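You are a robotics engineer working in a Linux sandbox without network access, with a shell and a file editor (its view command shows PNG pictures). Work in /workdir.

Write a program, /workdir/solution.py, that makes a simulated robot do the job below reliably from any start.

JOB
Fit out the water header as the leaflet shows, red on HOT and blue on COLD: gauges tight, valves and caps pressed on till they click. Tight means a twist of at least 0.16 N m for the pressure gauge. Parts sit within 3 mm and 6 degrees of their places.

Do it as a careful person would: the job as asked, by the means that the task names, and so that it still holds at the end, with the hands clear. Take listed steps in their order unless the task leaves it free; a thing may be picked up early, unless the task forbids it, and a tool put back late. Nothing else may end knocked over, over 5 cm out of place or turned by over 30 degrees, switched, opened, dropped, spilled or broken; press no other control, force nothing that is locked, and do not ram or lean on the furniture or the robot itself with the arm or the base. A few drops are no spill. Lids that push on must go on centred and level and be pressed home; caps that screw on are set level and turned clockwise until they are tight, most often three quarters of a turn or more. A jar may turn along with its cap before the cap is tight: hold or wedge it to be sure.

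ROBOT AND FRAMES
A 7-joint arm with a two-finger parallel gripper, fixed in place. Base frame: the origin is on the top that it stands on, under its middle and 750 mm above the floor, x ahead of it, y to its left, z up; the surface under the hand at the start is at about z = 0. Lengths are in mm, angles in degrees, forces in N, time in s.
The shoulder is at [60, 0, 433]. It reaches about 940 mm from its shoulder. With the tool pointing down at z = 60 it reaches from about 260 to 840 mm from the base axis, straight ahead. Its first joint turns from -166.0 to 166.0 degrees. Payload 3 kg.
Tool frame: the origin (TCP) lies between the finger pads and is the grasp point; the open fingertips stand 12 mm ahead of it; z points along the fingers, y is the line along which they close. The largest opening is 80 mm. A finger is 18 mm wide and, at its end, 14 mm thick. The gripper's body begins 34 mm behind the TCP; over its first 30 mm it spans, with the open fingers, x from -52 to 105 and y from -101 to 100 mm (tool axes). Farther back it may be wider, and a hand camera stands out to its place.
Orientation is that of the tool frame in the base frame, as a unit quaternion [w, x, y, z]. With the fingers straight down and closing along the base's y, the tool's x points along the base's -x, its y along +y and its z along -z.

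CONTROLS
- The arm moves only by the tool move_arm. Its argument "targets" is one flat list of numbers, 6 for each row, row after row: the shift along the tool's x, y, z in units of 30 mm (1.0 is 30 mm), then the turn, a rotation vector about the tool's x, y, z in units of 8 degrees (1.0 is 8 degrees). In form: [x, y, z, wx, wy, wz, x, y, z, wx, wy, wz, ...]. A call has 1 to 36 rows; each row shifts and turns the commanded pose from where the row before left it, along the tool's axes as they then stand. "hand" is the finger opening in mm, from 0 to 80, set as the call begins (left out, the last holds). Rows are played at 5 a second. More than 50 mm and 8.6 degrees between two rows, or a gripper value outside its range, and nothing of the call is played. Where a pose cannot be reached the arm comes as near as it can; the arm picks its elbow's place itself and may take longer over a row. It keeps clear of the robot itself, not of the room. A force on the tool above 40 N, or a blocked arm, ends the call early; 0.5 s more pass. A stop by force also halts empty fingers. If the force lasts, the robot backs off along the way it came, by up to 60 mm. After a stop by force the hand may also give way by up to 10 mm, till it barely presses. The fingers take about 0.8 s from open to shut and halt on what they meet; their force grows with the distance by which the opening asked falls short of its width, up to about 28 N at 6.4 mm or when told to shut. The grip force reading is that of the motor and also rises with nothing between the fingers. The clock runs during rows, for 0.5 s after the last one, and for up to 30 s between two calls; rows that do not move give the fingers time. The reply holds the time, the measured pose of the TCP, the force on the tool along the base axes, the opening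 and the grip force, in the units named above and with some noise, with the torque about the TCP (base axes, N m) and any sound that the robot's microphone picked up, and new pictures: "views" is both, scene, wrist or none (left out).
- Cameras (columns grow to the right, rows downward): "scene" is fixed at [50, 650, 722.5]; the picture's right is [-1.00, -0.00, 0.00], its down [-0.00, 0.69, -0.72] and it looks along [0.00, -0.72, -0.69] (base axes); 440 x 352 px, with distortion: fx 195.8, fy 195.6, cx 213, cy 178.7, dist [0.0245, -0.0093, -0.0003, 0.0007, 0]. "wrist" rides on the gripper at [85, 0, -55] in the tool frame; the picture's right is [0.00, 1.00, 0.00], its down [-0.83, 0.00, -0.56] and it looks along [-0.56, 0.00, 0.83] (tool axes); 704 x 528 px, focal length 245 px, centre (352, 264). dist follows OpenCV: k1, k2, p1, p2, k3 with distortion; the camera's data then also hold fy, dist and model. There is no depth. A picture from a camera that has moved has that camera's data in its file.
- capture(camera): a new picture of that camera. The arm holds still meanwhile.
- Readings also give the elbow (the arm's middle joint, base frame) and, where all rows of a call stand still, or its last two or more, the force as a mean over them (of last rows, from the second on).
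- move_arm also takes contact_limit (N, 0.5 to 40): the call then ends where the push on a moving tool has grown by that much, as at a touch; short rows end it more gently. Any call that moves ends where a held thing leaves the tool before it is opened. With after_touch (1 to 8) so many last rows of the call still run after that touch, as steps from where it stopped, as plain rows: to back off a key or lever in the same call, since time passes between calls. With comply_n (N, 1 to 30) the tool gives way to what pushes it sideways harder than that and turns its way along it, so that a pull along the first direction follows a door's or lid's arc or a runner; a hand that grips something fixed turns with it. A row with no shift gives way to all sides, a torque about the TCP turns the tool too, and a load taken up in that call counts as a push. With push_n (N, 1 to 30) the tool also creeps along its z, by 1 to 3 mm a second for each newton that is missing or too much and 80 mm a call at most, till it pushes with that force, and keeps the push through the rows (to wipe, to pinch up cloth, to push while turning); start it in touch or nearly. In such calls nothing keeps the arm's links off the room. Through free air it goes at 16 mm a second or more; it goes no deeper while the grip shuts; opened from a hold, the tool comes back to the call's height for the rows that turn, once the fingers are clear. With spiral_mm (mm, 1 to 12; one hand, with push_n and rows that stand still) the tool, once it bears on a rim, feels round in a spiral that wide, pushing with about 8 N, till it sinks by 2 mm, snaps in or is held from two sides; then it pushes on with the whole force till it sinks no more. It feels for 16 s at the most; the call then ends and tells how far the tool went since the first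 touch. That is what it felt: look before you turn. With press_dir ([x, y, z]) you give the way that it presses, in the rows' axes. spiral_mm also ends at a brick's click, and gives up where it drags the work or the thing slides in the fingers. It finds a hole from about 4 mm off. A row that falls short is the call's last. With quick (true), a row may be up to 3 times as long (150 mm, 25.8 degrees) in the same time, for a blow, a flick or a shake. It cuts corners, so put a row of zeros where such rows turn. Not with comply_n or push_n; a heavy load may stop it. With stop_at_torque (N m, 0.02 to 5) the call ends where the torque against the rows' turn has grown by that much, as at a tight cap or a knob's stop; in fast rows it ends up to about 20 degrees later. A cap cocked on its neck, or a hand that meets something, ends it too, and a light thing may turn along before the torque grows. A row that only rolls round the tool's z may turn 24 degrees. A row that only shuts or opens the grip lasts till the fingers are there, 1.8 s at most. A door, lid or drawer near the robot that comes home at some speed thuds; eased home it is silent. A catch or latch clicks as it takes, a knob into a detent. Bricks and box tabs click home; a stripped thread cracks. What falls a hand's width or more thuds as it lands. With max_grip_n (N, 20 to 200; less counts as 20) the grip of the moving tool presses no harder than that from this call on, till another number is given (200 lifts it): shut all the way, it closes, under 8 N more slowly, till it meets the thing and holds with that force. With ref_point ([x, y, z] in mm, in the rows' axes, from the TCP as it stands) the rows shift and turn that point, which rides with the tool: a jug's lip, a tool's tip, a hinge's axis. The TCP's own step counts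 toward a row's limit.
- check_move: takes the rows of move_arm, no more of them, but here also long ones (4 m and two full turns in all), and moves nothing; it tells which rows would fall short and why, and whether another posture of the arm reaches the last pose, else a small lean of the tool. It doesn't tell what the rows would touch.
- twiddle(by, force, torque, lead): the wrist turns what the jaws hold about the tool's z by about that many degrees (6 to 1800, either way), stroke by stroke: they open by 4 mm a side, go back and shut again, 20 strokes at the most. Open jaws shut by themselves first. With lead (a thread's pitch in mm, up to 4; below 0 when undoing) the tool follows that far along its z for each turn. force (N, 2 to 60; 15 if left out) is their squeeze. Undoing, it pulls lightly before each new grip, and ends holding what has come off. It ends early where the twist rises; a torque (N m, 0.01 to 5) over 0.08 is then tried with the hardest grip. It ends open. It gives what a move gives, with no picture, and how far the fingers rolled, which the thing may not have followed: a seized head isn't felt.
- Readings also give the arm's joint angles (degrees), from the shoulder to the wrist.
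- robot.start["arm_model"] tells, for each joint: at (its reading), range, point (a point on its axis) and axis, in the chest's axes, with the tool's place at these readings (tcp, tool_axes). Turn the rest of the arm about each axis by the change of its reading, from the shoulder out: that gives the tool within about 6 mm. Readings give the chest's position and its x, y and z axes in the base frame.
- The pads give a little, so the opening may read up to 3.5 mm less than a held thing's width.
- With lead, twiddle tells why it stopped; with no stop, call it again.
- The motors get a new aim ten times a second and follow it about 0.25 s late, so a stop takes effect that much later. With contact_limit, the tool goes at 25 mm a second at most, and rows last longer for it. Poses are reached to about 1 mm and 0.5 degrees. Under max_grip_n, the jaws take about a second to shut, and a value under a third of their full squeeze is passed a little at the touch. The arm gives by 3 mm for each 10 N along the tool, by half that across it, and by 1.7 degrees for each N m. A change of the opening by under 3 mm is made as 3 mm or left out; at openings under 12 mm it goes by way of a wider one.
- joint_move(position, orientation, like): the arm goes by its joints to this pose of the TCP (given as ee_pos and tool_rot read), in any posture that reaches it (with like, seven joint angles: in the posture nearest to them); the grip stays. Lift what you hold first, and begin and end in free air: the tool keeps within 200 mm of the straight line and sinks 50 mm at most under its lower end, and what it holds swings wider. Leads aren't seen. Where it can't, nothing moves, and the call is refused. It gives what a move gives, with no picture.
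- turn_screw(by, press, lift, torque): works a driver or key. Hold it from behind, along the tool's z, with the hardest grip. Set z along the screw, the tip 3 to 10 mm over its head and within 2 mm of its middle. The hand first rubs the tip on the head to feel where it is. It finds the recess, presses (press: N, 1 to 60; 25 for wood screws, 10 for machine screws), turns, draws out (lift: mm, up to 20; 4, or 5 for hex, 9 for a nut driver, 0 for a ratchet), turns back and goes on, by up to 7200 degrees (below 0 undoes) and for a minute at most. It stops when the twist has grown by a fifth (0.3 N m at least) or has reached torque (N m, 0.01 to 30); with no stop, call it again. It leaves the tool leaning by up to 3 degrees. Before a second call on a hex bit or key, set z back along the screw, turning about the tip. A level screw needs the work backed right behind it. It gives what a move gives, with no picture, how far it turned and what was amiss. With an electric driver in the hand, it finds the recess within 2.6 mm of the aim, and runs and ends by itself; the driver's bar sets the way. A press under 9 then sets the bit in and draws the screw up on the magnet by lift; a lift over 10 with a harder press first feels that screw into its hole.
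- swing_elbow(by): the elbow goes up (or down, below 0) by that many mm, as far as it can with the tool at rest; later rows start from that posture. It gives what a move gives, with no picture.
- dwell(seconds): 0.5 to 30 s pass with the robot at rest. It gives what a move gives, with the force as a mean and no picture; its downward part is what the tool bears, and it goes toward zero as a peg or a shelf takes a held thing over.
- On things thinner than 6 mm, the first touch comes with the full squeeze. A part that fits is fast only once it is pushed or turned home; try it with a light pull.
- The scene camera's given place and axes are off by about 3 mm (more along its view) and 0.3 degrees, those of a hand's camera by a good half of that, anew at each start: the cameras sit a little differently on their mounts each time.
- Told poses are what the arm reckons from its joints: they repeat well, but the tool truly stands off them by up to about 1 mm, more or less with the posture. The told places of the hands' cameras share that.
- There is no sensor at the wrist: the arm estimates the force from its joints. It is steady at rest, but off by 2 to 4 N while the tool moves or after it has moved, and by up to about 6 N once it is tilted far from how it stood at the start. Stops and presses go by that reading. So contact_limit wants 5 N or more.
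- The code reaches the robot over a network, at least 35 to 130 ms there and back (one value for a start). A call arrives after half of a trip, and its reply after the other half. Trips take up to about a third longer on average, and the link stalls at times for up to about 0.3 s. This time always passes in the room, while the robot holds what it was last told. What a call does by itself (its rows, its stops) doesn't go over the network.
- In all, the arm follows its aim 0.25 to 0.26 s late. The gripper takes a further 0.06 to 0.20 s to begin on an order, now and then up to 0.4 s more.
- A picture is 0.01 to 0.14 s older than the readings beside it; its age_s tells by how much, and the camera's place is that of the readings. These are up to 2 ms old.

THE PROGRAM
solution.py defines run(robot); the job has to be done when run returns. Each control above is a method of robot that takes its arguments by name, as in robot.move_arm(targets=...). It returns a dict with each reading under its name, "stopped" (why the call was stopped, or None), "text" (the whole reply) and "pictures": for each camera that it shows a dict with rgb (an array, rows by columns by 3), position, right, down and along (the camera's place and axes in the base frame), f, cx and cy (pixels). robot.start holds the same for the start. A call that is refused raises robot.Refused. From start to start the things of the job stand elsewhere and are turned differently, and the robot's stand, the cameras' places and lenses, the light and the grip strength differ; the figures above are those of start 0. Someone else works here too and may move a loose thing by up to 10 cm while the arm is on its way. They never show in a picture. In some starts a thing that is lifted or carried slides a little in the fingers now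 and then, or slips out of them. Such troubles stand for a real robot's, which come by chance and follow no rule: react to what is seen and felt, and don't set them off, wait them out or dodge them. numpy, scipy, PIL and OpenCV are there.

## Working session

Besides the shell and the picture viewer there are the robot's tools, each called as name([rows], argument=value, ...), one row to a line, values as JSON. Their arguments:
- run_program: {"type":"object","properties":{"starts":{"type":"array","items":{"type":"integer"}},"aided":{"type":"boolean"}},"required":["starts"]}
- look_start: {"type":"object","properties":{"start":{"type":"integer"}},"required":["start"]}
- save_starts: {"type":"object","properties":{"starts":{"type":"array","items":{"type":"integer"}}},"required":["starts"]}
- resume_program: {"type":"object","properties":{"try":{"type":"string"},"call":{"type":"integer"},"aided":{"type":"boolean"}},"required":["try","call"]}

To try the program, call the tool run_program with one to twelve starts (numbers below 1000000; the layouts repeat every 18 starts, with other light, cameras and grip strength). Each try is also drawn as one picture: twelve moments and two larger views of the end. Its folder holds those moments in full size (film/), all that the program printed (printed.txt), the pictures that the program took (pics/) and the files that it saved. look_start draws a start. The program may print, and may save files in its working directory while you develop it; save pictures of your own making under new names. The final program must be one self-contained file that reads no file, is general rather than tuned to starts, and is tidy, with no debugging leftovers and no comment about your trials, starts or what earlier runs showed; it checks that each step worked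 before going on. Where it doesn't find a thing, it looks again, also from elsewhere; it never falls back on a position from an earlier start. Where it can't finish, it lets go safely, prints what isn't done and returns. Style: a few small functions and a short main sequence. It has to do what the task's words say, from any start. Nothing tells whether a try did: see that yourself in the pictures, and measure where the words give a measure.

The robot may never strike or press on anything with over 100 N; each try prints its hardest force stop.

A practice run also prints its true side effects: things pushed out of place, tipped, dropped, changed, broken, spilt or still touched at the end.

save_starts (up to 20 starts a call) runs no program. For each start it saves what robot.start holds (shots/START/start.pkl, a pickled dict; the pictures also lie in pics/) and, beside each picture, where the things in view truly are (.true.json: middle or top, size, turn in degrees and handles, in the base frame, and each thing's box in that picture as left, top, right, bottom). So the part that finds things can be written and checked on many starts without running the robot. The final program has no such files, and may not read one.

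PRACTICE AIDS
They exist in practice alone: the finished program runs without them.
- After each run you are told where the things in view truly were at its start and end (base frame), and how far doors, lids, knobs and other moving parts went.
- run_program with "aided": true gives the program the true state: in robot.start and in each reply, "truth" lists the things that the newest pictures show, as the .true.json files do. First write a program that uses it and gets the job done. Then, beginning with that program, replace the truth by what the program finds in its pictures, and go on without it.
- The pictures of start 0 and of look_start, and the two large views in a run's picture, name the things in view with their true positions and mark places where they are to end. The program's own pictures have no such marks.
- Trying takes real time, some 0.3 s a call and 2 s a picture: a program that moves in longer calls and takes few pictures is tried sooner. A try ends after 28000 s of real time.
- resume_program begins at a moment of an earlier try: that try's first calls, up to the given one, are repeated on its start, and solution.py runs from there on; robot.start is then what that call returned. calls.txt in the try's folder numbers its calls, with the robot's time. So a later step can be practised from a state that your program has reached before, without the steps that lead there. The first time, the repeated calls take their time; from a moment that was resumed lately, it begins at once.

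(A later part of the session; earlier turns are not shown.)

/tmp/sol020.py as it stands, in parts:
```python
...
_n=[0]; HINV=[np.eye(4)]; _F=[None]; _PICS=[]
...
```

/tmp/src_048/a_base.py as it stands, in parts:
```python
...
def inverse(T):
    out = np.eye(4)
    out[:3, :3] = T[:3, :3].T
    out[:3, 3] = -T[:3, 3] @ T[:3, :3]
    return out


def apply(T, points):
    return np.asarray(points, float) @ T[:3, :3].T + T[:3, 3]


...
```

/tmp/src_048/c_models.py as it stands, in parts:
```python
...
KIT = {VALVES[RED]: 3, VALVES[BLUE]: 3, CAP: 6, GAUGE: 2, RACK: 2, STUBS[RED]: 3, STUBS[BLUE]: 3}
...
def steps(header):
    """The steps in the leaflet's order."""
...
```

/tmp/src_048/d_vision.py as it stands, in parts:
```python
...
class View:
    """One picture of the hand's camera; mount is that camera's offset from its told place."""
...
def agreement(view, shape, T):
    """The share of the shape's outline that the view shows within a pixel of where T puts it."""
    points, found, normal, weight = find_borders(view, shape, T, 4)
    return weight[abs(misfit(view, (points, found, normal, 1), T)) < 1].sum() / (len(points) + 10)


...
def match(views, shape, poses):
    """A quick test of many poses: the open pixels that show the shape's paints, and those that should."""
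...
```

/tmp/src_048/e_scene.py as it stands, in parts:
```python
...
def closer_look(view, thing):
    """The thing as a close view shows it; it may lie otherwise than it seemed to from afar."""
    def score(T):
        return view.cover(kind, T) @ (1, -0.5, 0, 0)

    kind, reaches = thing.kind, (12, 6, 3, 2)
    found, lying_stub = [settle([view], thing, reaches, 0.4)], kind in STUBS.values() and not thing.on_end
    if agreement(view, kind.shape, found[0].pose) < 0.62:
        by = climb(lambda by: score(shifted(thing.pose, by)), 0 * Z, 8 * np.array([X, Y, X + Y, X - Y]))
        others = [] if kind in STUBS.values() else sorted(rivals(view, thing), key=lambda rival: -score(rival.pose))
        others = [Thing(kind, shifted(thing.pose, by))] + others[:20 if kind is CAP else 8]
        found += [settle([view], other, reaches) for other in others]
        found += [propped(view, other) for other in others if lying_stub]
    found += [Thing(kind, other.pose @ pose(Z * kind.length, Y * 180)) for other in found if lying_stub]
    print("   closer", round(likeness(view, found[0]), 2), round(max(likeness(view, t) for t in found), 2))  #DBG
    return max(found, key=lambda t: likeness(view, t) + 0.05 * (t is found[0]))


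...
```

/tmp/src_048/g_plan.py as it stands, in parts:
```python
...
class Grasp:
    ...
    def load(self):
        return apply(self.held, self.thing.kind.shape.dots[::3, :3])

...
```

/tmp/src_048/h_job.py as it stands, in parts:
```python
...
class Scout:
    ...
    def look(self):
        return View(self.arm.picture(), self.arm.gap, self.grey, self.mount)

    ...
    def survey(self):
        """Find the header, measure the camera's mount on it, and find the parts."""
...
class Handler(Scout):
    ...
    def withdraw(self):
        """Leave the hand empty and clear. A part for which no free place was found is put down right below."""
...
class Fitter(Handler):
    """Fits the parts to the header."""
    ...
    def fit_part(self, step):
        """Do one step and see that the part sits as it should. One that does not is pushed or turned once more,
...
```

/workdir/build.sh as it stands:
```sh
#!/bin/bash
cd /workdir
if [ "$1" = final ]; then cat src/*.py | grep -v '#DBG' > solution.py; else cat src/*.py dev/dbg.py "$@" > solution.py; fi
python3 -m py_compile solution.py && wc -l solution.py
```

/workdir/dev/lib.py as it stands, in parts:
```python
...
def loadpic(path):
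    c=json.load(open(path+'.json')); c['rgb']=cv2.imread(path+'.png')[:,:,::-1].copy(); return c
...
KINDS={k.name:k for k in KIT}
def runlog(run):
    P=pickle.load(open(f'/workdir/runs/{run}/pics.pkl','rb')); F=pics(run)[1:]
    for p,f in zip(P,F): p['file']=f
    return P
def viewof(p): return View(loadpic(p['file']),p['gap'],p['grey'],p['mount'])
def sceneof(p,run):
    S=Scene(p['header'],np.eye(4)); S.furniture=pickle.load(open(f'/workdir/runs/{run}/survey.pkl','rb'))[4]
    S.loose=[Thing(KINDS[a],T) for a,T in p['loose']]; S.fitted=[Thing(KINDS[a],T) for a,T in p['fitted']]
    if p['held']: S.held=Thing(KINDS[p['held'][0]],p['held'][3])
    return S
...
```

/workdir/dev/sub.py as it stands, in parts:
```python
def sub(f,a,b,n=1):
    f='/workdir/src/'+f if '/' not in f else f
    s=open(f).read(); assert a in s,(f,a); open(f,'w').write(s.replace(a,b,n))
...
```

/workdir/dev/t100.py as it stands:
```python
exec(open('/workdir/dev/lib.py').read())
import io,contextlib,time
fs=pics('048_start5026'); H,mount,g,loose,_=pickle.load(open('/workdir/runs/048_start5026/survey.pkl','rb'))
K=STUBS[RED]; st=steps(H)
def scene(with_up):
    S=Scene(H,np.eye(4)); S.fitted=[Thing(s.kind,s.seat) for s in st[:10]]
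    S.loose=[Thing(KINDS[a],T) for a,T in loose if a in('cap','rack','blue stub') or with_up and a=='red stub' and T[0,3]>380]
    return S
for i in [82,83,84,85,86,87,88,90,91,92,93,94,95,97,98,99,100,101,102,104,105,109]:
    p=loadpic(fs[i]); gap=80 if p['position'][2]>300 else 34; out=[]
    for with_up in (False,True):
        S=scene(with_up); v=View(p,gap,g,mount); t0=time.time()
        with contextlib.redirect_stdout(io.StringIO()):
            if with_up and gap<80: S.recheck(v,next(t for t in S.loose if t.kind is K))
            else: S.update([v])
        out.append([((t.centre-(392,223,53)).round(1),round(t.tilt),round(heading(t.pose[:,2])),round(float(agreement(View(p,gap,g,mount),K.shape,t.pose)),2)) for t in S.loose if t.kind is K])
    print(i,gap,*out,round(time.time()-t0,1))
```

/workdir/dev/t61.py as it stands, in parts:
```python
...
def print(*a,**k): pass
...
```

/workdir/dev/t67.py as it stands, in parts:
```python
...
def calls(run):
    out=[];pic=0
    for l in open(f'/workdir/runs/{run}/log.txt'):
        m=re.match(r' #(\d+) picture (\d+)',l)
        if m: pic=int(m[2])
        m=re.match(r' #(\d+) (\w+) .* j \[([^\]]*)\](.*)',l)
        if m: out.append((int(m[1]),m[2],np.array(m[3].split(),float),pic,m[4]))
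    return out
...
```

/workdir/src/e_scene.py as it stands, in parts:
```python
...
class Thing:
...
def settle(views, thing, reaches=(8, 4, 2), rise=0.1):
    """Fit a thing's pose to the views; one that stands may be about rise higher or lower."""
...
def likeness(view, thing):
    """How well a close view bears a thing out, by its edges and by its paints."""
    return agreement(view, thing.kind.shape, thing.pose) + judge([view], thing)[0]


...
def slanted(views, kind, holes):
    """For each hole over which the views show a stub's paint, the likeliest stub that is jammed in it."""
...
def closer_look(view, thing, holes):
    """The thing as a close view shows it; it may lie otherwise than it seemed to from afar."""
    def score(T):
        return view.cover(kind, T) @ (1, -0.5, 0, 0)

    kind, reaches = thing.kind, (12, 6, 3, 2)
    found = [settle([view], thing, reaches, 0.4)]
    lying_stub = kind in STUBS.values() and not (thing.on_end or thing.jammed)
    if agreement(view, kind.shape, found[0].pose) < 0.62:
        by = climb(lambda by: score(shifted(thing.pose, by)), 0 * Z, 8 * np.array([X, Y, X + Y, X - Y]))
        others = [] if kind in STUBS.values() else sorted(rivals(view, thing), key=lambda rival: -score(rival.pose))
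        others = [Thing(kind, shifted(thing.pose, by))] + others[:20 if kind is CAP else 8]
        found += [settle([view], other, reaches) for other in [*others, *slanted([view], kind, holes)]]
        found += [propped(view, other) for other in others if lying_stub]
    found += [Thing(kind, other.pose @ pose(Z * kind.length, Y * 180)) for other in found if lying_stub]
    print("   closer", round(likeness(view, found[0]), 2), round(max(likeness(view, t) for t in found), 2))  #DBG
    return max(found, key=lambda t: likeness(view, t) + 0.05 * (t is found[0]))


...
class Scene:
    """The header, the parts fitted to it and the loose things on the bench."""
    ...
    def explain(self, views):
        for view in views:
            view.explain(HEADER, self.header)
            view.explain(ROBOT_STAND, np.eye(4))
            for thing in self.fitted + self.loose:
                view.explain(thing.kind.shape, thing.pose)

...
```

```bash
cd /workdir; cat > dev/t101.py <<'E'
exec(open('/workdir/dev/lib.py').read())
import io,contextlib,time,re
rows=[]
for d in sorted(glob.glob('/workdir/runs/04[016]_*')):
    run=d.split('/')[-1]
    if not os.path.exists(d+'/survey.pkl'): continue
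    P=runlog(run); L=open(d+'/log.txt').read().splitlines()
    for n,l in enumerate(L):
        m=re.match(r'take (\w+ stub).*?\[([^\]]*)\]',l)
        if not m: continue
        k=next((int(x.split()[-1]) for x in L[n+1:n+15] if ' picture ' in x),None)
        if k is None: continue
        p=P[k-1]; S=sceneof(p,run); c=apply(p['header'],[float(x) for x in m[2].split()]); K=KINDS[m[1]]
        t=min((t for t in S.loose if t.kind is K),key=lambda t:np.linalg.norm(t.centre-c))
        if not t.on_end: continue
        v=viewof(p); S.loose.remove(t); S.explain([v])
        holes=[h for h in S.holes() if np.linalg.norm((h[:3,3]-t.centre)[:2])<30]
        up=settle([v],t,(12,6,3,2),0.4); sl=[settle([v],o,(12,6,3,2)) for o in slanted([v],K,holes)]
        rows.append((run,k,round(float(agreement(v,K.shape,up.pose)),2),round(float(likeness(v,up)),2),[(round(float(likeness(v,s)),2),round(s.tilt),(s.centre-up.centre).round(1)) for s in sl]))
print(len(rows),np.percentile([r[2] for r in rows],[0,5,25,50,75]))
for r in sorted(rows,key=lambda r:-max([s[0] for s in r[4]],default=0)+r[3])[:14]: print(r)
E
OMP_NUM_THREADS=1 python3 dev/t101.py | sed 's/array//g'
cat > dev/t102.py <<'E'
exec(open('/workdir/dev/t100.py').read().split('for i in')[0])
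for i in [82,83,84,92,97,109]:
    p=loadpic(fs[i]); S=scene(True); v=View(p,34,g,mount); t=next(t for t in S.loose if t.kind is K); S.loose.remove(t); S.explain([v])
    holes=[h for h in S.holes() if np.linalg.norm((h[:3,3]-t.centre)[:2])<30]
    up=settle([v],t,(12,6,3,2),0.4); sl=[settle([v],o,(12,6,3,2)) for o in slanted([v],K,holes)]
    print(i,likeness(v,up),[(likeness(v,s),s.tilt,s.centre) for s in sl])
E
OMP_NUM_THREADS=1 python3 dev/t102.py
```

```text
158 [0.6  0.66 0.7  0.71 0.73]
('040_start3012', 77, 0.7, 1.65, [(1.68, 1, ([-0.2,  0.4, -0.5]))])
('040_start3008', 74, 0.69, 1.65, [(1.66, 1, ([0.1, 0.2, 0. ]))])
('040_start3018', 70, 0.71, 1.63, [(1.64, 1, ([-1. ,  0.9, -1.7]))])
('041_start3017', 64, 0.68, 1.61, [(1.62, 2, ([-0.1, -0. , -0.2]))])
('046_start4004', 74, 0.73, 1.68, [(1.69, 1, ([ 0.1, -0. , -0.5]))])
('046_start4004', 80, 0.69, 1.59, [(1.6, 2, ([ 0.2,  0.4, -1.3]))])
('040_start3008', 68, 0.72, 1.69, [(1.69, 1, ([-0.3,  0.3, -0.2]))])
('041_start3006', 77, 0.75, 1.69, [(1.69, 1, ([0.2, 0. , 0.6]))])
('041_start3013', 68, 0.75, 1.7, [(1.7, 2, ([-0. ,  0.2, -0.6]))])
('041_start3016', 83, 0.75, 1.63, [(1.63, 1, ([ 0.1, -0. ,  0.2]))])
('041_start3017', 76, 0.72, 1.65, [(1.65, 2, ([-0.5,  0.5, -1.4]))])
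('041_start3021', 82, 0.75, 1.68, [(1.68, 1, ([ 0. ,  0.3, -0.6]))])
('046_start4004', 77, 0.73, 1.68, [(1.68, 1, ([-0.1, -0. , -0.2]))])
('046_start4007', 73, 0.72, 1.68, [(1.68, 1, ([-0.4,  0.5, -0.8]))])
82 1.5692177147056086 [(np.float64(1.6822380970717508), np.float64(15.439207627667665), array([393.32, 223.62,  54.21]))]
83 1.0415313438348281 [(np.float64(1.7396654641483424), np.float64(16.05074087732105), array([393.05, 223.53,  53.22]))]
84 1.1391269928452925 [(np.float64(1.7055809105042394), np.float64(15.315372042420673), array([393.3 , 223.48,  54.19]))]
92 1.0352215829608653 [(np.float64(1.416980259572002), np.float64(18.055395706983912), array([391.96, 226.2 ,  56.23]))]
97 1.4848586760048001 [(np.float64(1.6789656349990607), np.float64(15.50228478959213), array([393.07, 223.6 ,  54.3 ]))]
109 1.3275756228442204 [(np.float64(1.725677083530948), np.float64(15.639677674456841), array([391.36, 224.17,  53.85]))]
```

```bash
cd /workdir; python3 - <<'E'
exec(open('/workdir/dev/sub.py').read())
sub('src/e_scene.py','''    found = [settle([view], thing, reaches, 0.4)]
''','''    found = [settle([view], thing, reaches, 0.4)]
    found += [settle([view], other, reaches) for other in slanted([view], kind, holes)]
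''')
sub('src/e_scene.py','''for other in [*others, *slanted([view], kind, holes)]]''','''for other in others]''')
E
cat > dev/exp_stub.py <<'E'


def run(robot):
    f=Fitter(robot); H,f.mount,f.grey,loose,furn=pickle.load(open('/workdir/runs/048_start5026/survey.pkl','rb'))
    K={k.name:k for k in KIT}; st=steps(H); f.arm.readings.setdefault('wrist_force',[0,0,0])
    f.scene=S=Scene(H,np.eye(4)); S.furniture=furn; HINV[0]=inverse(H)
    S.fitted=[Thing(s.kind,s.seat) for s in st[:10]]
    S.loose=[Thing(K[a],T) for a,T in loose if a in('cap','rack','blue stub') or a=='red stub' and T[0,3]>380]
    for s in st[10:12]: f.fit_part(s)
    f.withdraw(); f.look()
    print('calls',_n[0],'t',f.arm.readings['time_s'],'cpu',round(time.process_time()))
E
./build.sh dev/resume.py dev/exp_stub.py; OMP_NUM_THREADS=1 python3 dev/t100.py | sed 's/array//g' | awk '$2==34' | cut -c1-130
```

```text
1992 solution.py
82 34 [(([ 0.4, -8.4, -8. ]), 0, -56, 0.48)] [(([1.3, 0.6, 1.2]), 15, 86, 0.77)] 0.1
83 34 [(([1. , 0.5, 0.3]), 16, 85, 0.77)] [(([1. , 0.5, 0.2]), 16, 85, 0.77)] 0.1
84 34 [(([1.3, 0.5, 1.2]), 15, 86, 0.8)] [(([1.3, 0.5, 1.2]), 15, 86, 0.79)] 0.1
86 34 [(([0.8, 0.7, 0.8]), 16, 87, 0.77)] [(([0.8, 0.7, 0.8]), 16, 87, 0.77)] 0.1
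88 34 [(([ 0.6, -0.4, -0.6]), 14, 90, 0.71)] [(([ 0.6, -0.4, -0.6]), 14, 90, 0.71)] 0.1
90 34 [(([1.2, 0.6, 0.5]), 16, 87, 0.76)] [(([1.2, 0.5, 0.4]), 16, 87, 0.76)] 0.1
92 34 [(([0.1, 3.1, 3.6]), 18, 92, 0.48)] [(([-0. ,  3.2,  3.2]), 18, 93, 0.48)] 0.1
93 34 [(([1.1, 0.5, 1.2]), 16, 87, 0.79)] [(([1.1, 0.5, 1.2]), 16, 87, 0.79)] 0.1
97 34 [(([1.1, 0.6, 1.3]), 15, 87, 0.75)] [(([1.1, 0.6, 1.3]), 16, 87, 0.75)] 0.1
99 34 [(([0.9, 0.7, 0.8]), 16, 86, 0.73)] [(([0.8, 0.7, 0.5]), 16, 85, 0.74)] 0.2
102 34 [(([ 1. ,  1.2, -1. ]), 17, 87, 0.78)] [(([ 1. ,  1.2, -1. ]), 17, 87, 0.78)] 0.1
104 34 [(([-0.4,  1.7, -0.1]), 16, 94, 0.79)] [(([-0.4,  1.7, -0.1]), 16, 94, 0.79)] 0.1
105 34 [(([-0.4,  1.7, -0.6]), 16, 92, 0.73)] [(([-0.4,  1.7, -0.6]), 16, 92, 0.72)] 0.1
109 34 [(([-0.6,  1.2,  0.8]), 16, 92, 0.76)] [(([-0.6,  1.2,  0.8]), 16, 92, 0.77)] 0.2
```

resume_program(try="048_start5026", call=590)

```text
start 5026: the program ran to its end; ended at 1090 s after 52 calls; force stops 0; side effects: none; picture: runs/050_start5026/film.png
truly, at the start (base frame, mm): red pipe stub middle [392.0, 214.0, 45.0], turned -49.0 degrees; red pipe stub middle [359.0, 252.0, 45.0], turned -49.0 degrees; red pipe stub middle [326.0, 290.0, 45.0], turned -49.0 degrees; blue pipe stub middle [754.0, -78.0, 45.0], turned -38.0 degrees; blue pipe stub middle [793.0, -109.0, 45.0], turned -38.0 degrees; blue pipe stub middle [833.0, -139.0, 45.0], turned -38.0 degrees; red valve middle [328.0, -121.0, 11.0], turned 24.0 degrees; test cap middle [537.0, -58.0, 14.0], turned 34.0 degrees; red valve middle [154.0, 398.0, 11.0], turned 143.0 degrees; test cap middle [267.0, 58.0, 14.0], turned -7.0 degrees; red valve middle [388.0, 342.0, 11.0], turned 4.0 degrees; test cap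 middle [285.0, 133.0, 14.0], turned 9.0 degrees; blue valve middle [628.0, -211.0, 11.0], turned 58.0 degrees; test cap middle [495.0, -25.0, 14.0], turned -101.0 degrees; blue valve middle [684.0, -158.0, 11.0], turned 151.0 degrees; test cap middle [603.0, -371.0, 14.0], turned 171.0 degrees
truly, at the end (base frame, mm): red pipe stub middle [608.0, 75.0, 134.0], turned -81.0 degrees; red pipe stub middle [554.0, 130.0, 134.0], turned -148.0 degrees; red pipe stub middle [501.0, 182.0, 134.0], turned 174.0 degrees; blue pipe stub middle [442.0, 123.0, 134.0], turned -130.0 degrees; blue pipe stub middle [793.0, -109.0, 45.0], turned -38.0 degrees; blue pipe stub middle [833.0, -139.0, 45.0], turned -38.0 degrees; red valve middle [496.0, 178.0, 85.0], turned -45.0 degrees; test cap middle [537.0, -58.0, 14.0], turned 34.0 degrees; red valve middle [549.0, 125.0, 85.0], turned -45.0 degrees; test cap middle [267.0, 58.0, 14.0], turned -7.0 degrees; red valve middle [602.0, 72.0, 85.0], turned -45.0 degrees; test cap middle [285.0, 133.0, 14.0], turned 9.0 degrees; blue valve middle [437.0, 118.0, 85.0], turned -45.0 degrees; test cap middle [495.0, -25.0, 14.0], turned -101.0 degrees; blue valve middle [543.0, 13.0, 85.0], turned -46.0 degrees; test cap middle [603.0, -371.0, 14.0], turned 171.0 degrees
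MOVED red stub [392.39 214.59  44.98]
calls 52 t 1089.9 cpu 8
```

```bash
cd /workdir; cut -c1-190 runs/050_start5026/log.txt | head -48; python3 - <<'E'
import re,glob,json,numpy as np
d='runs/048_start5019'
L=open(d+'/calls.txt').read().splitlines()
print(len(L))
fs=sorted(glob.glob(d+'/pics/*wrist.png'),key=lambda f:int(re.findall(r'(\d+)_wrist',f)[0]))[1:]
caps=[l for l in L if 'capture' in l]
for i,(f,c) in enumerate(zip(fs,caps)):
    if 25<i<56: print(i,c,np.round(json.load(open(f[:-4]+'.json'))['position']))
E
```

```text
take red stub on HOT outlet 3 [-174.82  -11.27   44.98] 0 [ 69. 356.   0.   0.   0.  18.   0.] 0.0 True
 #1 move_arm {} t 1021.1 p [ -0.2  41.8 217.4] F [-1.0, 0.0, -0.5] gap 34.2 j [ 14  15   0 136   1  29 -33]  
 #2 joint_move {} t 1022.7 p [-93.5  25.  203.9] F [-0.4, -0.5, -0.3] gap 34.2 j [ 24  10   0 146   1  23   2]  
 #3 joint_move {} t 1024.3 p [-174.5  -11.1  191.9] F [-1.6, -0.2, 0.6] gap 34.2 j [ 33   5   0 157   0  17  37]  
 #4 move_arm {} t 1025.4 p [-174.8  -11.4  143. ] F [-0.7, -1.6, 1.9] gap 34.2 j [ 33  16   0 155   1   9  36]  
 #5 picture 1
   closer 1.04 1.76
MOVED red stub [392.39 214.59  44.98]
take red stub on HOT outlet 3 [-180.7    -4.48   53.25] 16 [ 69.  85. -15.   0.   0.  18.   0.] 1.1 True
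 #6 joint_move {} t 1026.7 p [-174.9  -11.8  166.5] F [-1.3, -0.4, -0.7] gap 34.2 j [ 33  11   0 156   0  13  36]  
 #7 joint_move {} t 1029.0 p [-186.2    1.9  152. ] F [-1.8, 0.0, 0.3] gap 34.2 j [ 36  16   1 146 -24  30 -27]  
 #8 move_arm {} t 1029.9 p [-186.2    1.9  152. ] F [-1.8, 0.2, 0.2] gap 34.2 j [ 36  16   1 146 -24  30 -27]  
 #9 picture 2
   closer 1.73 1.73
 #10 move_arm {} t 1031.0 p [-186.5    2.8  137.2] F [-1.8, -1.9, 0.9] gap 34.2 j [ 36  19   0 146 -26  27 -26]  
 #11 move_arm {'contact_limit': 8} t 1034.0 p [-186.4    2.8   87.1] F [-1.3, -1.3, 2.4] gap 34.2 j [ 38  28  -3 143 -30  21 -22]  
 #12 move_arm {'hand': 0.0} t 1034.9 p [-186.4    2.8   87.1] F [-1.3, -1.3, 2.5] gap 14.8 j [ 38  28  -3 143 -30  21 -22]  
 #13 move_arm {} t 1036.5 p [-186.7    2.9  117.3] F [-1.1, -2.1, 0.9] gap 14.8 j [ 36  22  -1 145 -28  25 -24]  
 #14 move_arm {} t 1038.3 p [-186.9    2.8  269.9] F [-1.8, -2.7, 0.7] gap 14.8 j [ 34  -3   5 147 -15  47 -36]  
 #15 joint_move {} t 1040.1 p [ 76.2  41.3 268.3] F [-0.6, -2.1, 1.0] gap 14.8 j [  7  14   0 128   1  38 -39]  
 #16 move_arm {} t 1041.2 p [ 75.8  41.1 218.2] F [-1.4, -0.2, 0.7] gap 14.8 j [  7  20   1 128   1  31 -39]  
 #17 move_arm {} t 1042.2 p [ 75.3  40.8 204.7] F [-2.8, -2.0, 1.1] gap 14.8 j [  7  21   1 128   1  30 -39]  
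 #18 picture 3
   held red stub [ 0.44 -0.09 -0.01] [-0.65 -0.24  1.33] 1.61 1.61
   site [ 0.21 -0.09  0.31]
 #19 move_arm {} t 1043.3 p [ 75.3  42.5 197.4] F [-1.6, -1.3, 1.0] gap 14.8 j [  7  22   0 128   0  28 -40]  
 #20 move_arm {'contact_limit': 7} t 1046.9 p [ 75.7  42.1 170.5] F [-4.4, -2.5, 2.9] gap 14.8 j [  7  26   1 127   0  26 -40]  
   foot 95.58880669111716 mouth 113.5 seat 94.5
 #21 move_arm {} t 1048.0 p [ 75.6  42.1 169.7] F [-4.0, -2.1, 8.3] gap 14.8 j [  7  26   1 127   0  26 -40]  
 #22 move_arm {} t 1049.2 p [ 75.4  43.  169.5] F [-3.3, -2.2, 12.7] gap 14.8 j [  7  26   1 127   0  25 -40]  
   pressed 94.58980243783573  12.7
 #23 move_arm {} t 1050.1 p [ 75.6  42.5 169.6] F [-0.9, -2.4, 2.4] gap 14.8 j [  7  26   0 127   0  25 -39]  
 #24 move_arm {'hand': 34.0} t 1051.2 p [ 75.5  42.4 169.6] F [-1.0, -2.3, 2.4] gap 33.8 j [  7  26   0 127   0  25 -39]  
 #25 move_arm {} t 1052.8 p [ 75.5  42.1 214.8] F [-2.1, -1.1, -0.5] gap 33.8 j [  7  20   1 128   0  30 -39]  
 #26 picture 4
   on seat 0.83 0.7 0.72
   seen red stub on HOT outlet 3 [ 0.74 -0.26  1.59] [-0.41  1.19 -6.17]
take blue stub on COLD outlet 1 [288.43  37.79  45.11] 0 [ 69. 142.   0.   0.   0.  18.   0.] 0.1 True
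 #27 move_arm {} t 1056.6 p [ 75.4  42.1 217.1] F [-2.3, -1.0, -0.1] gap 33.8 j [  7  20   1 128   0  31 -39]  
 #28 joint_move {} t 1058.7 p [184.5  55.  219.1] F [0.9, -1.5, 1.9] gap 33.8 j [ -1  30   2 109  -1  40 -94]  
 #29 joint_move {} t 1060.8 p [288.7  37.7 217.2] F [-0.7, -2.0, 2.6] gap 33.8 j [  -6   41    0   90    0   49 -148]  
 #30 move_arm {} t 1061.9 p [288.6  38.2 143. ] F [-1.5, -1.1, 0.8] gap 33.8 j [  -7   49    1   89   -1   43 -148]  
 #31 picture 5
   closer 1.69 1.69
 #32 move_arm {} t 1063.1 p [287.9  37.9 128.4] F [-0.8, 0.5, 0.7] gap 33.8 j [  -7   50    1   88   -1   41 -148]  
 #33 move_arm {'contact_limit': 8} t 1066.0 p [288.1  38.4  79.2] F [-0.2, -0.7, 0.7] gap 33.8 j [  -7   57    1   85   -2   38 -148]  
 #34 move_arm {'hand': 0.0} t 1067.4 p [287.5  37.8  79.3] F [-0.5, -0.3, 0.5] gap 15.0 j [  -7   57    1   85   -2   38 -148]  
 #35 move_arm {} t 1068.9 p [287.9  38.2 108.8] F [0.1, -2.3, 0.0] gap 15.0 j [  -6   53    0   87    0   40 -148]  
914
26 156 408.0 s capture [398. -78. 196.]
27 168 422.6 s capture [398. -78. 209.]
28 172 430.4 s capture [551. -11. 141.]
29 182 447.2 s capture [ 129. -334.  102.]
30 190 460.6 s capture [  77. -365.  183.]
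31 202 477.6 s capture [ 165. -637.   54.]
32 211 492.8 s capture [ 250. -501.  173.]
33 221 506.5 s capture [ 398. -147.  197.]
34 234 521.9 s capture [ 398. -149.  210.]
35 239 529.5 s capture [319. -70. 187.]
36 250 545.7 s capture [ 152. -558.   61.]
37 254 550.1 s capture [ 159. -533.   92.]
38 264 564.8 s capture [ 305. -516.  172.]
39 275 579.6 s capture [ 397. -222.  196.]
40 287 594.9 s capture [ 398. -225.  211.]
41 290 598.5 s capture [ 209. -299.  176.]
42 300 612.0 s capture [ 180. -317.  339.]
43 305 619.5 s capture [ 488. -661.  141.]
44 316 634.9 s capture [ 390. -548.  339.]
45 321 641.6 s capture [ 184. -304.  139.]
46 329 652.2 s capture [ 102. -314.  101.]
47 336 663.4 s capture [ 156. -345.  183.]
48 341 670.4 s capture [ 317. -650.  141.]
49 348 680.5 s capture [ 162. -640.  100.]
50 356 691.8 s capture [ 257. -586.  183.]
51 362 700.9 s capture [ 258. -414.   89.]
52 376 723.2 s capture [  96. -312.  339.]
53 380 728.5 s capture [ 157. -210.  160.]
54 384 733.4 s capture [ 164. -241.  146.]
55 388 738.6 s capture [ 153. -209.  169.]
```

```bash
cd /workdir; ./build.sh final; awk 'length($0)>120 {print FNR": "$0}' solution.py; diff /tmp/solution_048.py solution.py
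```

```text
1919 solution.py
621c621,626
<         return abs(self.tilt - 90) > 80
---
>         return abs(self.tilt - 90) > 86
> 
>     @property
>     def jammed(self):
>         """Whether it stands at a slant, as a stub does that has slipped back into its rack."""
>         return self.kind in STUBS.values() and 4 <= self.tilt < 35
689a695,696
>     if thing.jammed:
>         frame, slack = pose(apply(thing.pose, Z * 6)), (0.3, 0.3, 1.5, 4, 4, 0.1)
755c762,773
< def closer_look(view, thing):
---
> def slanted(views, kind, holes):
>     """For each hole over which the views show a stub's paint, the likeliest stub that is jammed in it."""
>     for hole in holes if kind in STUBS.values() else ():
>         poses = [hole @ pose(Z * 15, towards(way) * tilt) @ pose(-Z * depth)
>                  for way in range(0, 360, 15) for tilt, depth in ((7, 13), (11, 10), (16, 6), (22, 3))]
>         shown, due = match(views, kind.shape, poses)
>         best = np.argmax(shown - 0.5 * due)
>         if shown[best] > 0.5 * due[best] > 20:
>             yield Thing(kind, poses[best])
> 
> 
> def closer_look(view, thing, holes):
761c779,781
<     found, lying_stub = [settle([view], thing, reaches, 0.4)], kind in STUBS.values() and not thing.on_end
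---
>     found = [settle([view], thing, reaches, 0.4)]
>     found += [settle([view], other, reaches) for other in slanted([view], kind, holes)]
>     lying_stub = kind in STUBS.values() and not (thing.on_end or thing.jammed)
830a851,853
>     def holes(self):
>         return [rack.pose @ pose(hole) for rack in self.loose if rack.kind is RACK for hole in HOLES]
> 
894,895c917
<             holes = [rack.pose @ pose(hole) for rack in self.loose if rack.kind is RACK for hole in HOLES]
<             self.admit(views, [Thing(kind, hole) for hole in holes], 0.55)
---
>             self.admit(views, [Thing(kind, hole) for hole in self.holes()], 0.55)
898a921
>         things += [] if usual else slanted(views, kind, self.holes())
924c947,948
<         self.admit([view], [closer_look(view, thing)], 0.6)
---
>         holes = [hole for hole in self.holes() if np.linalg.norm((hole[:3, 3] - thing.centre)[:2]) < 30]
>         self.admit([view], [closer_look(view, thing, holes)], 0.6)
928c952
<         return next((t for t in near if np.linalg.norm(t.centre - thing.centre) < 5
---
>         return next((t for t in near if np.linalg.norm(t.centre - thing.centre) < 5 and t.on_end == thing.on_end
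```

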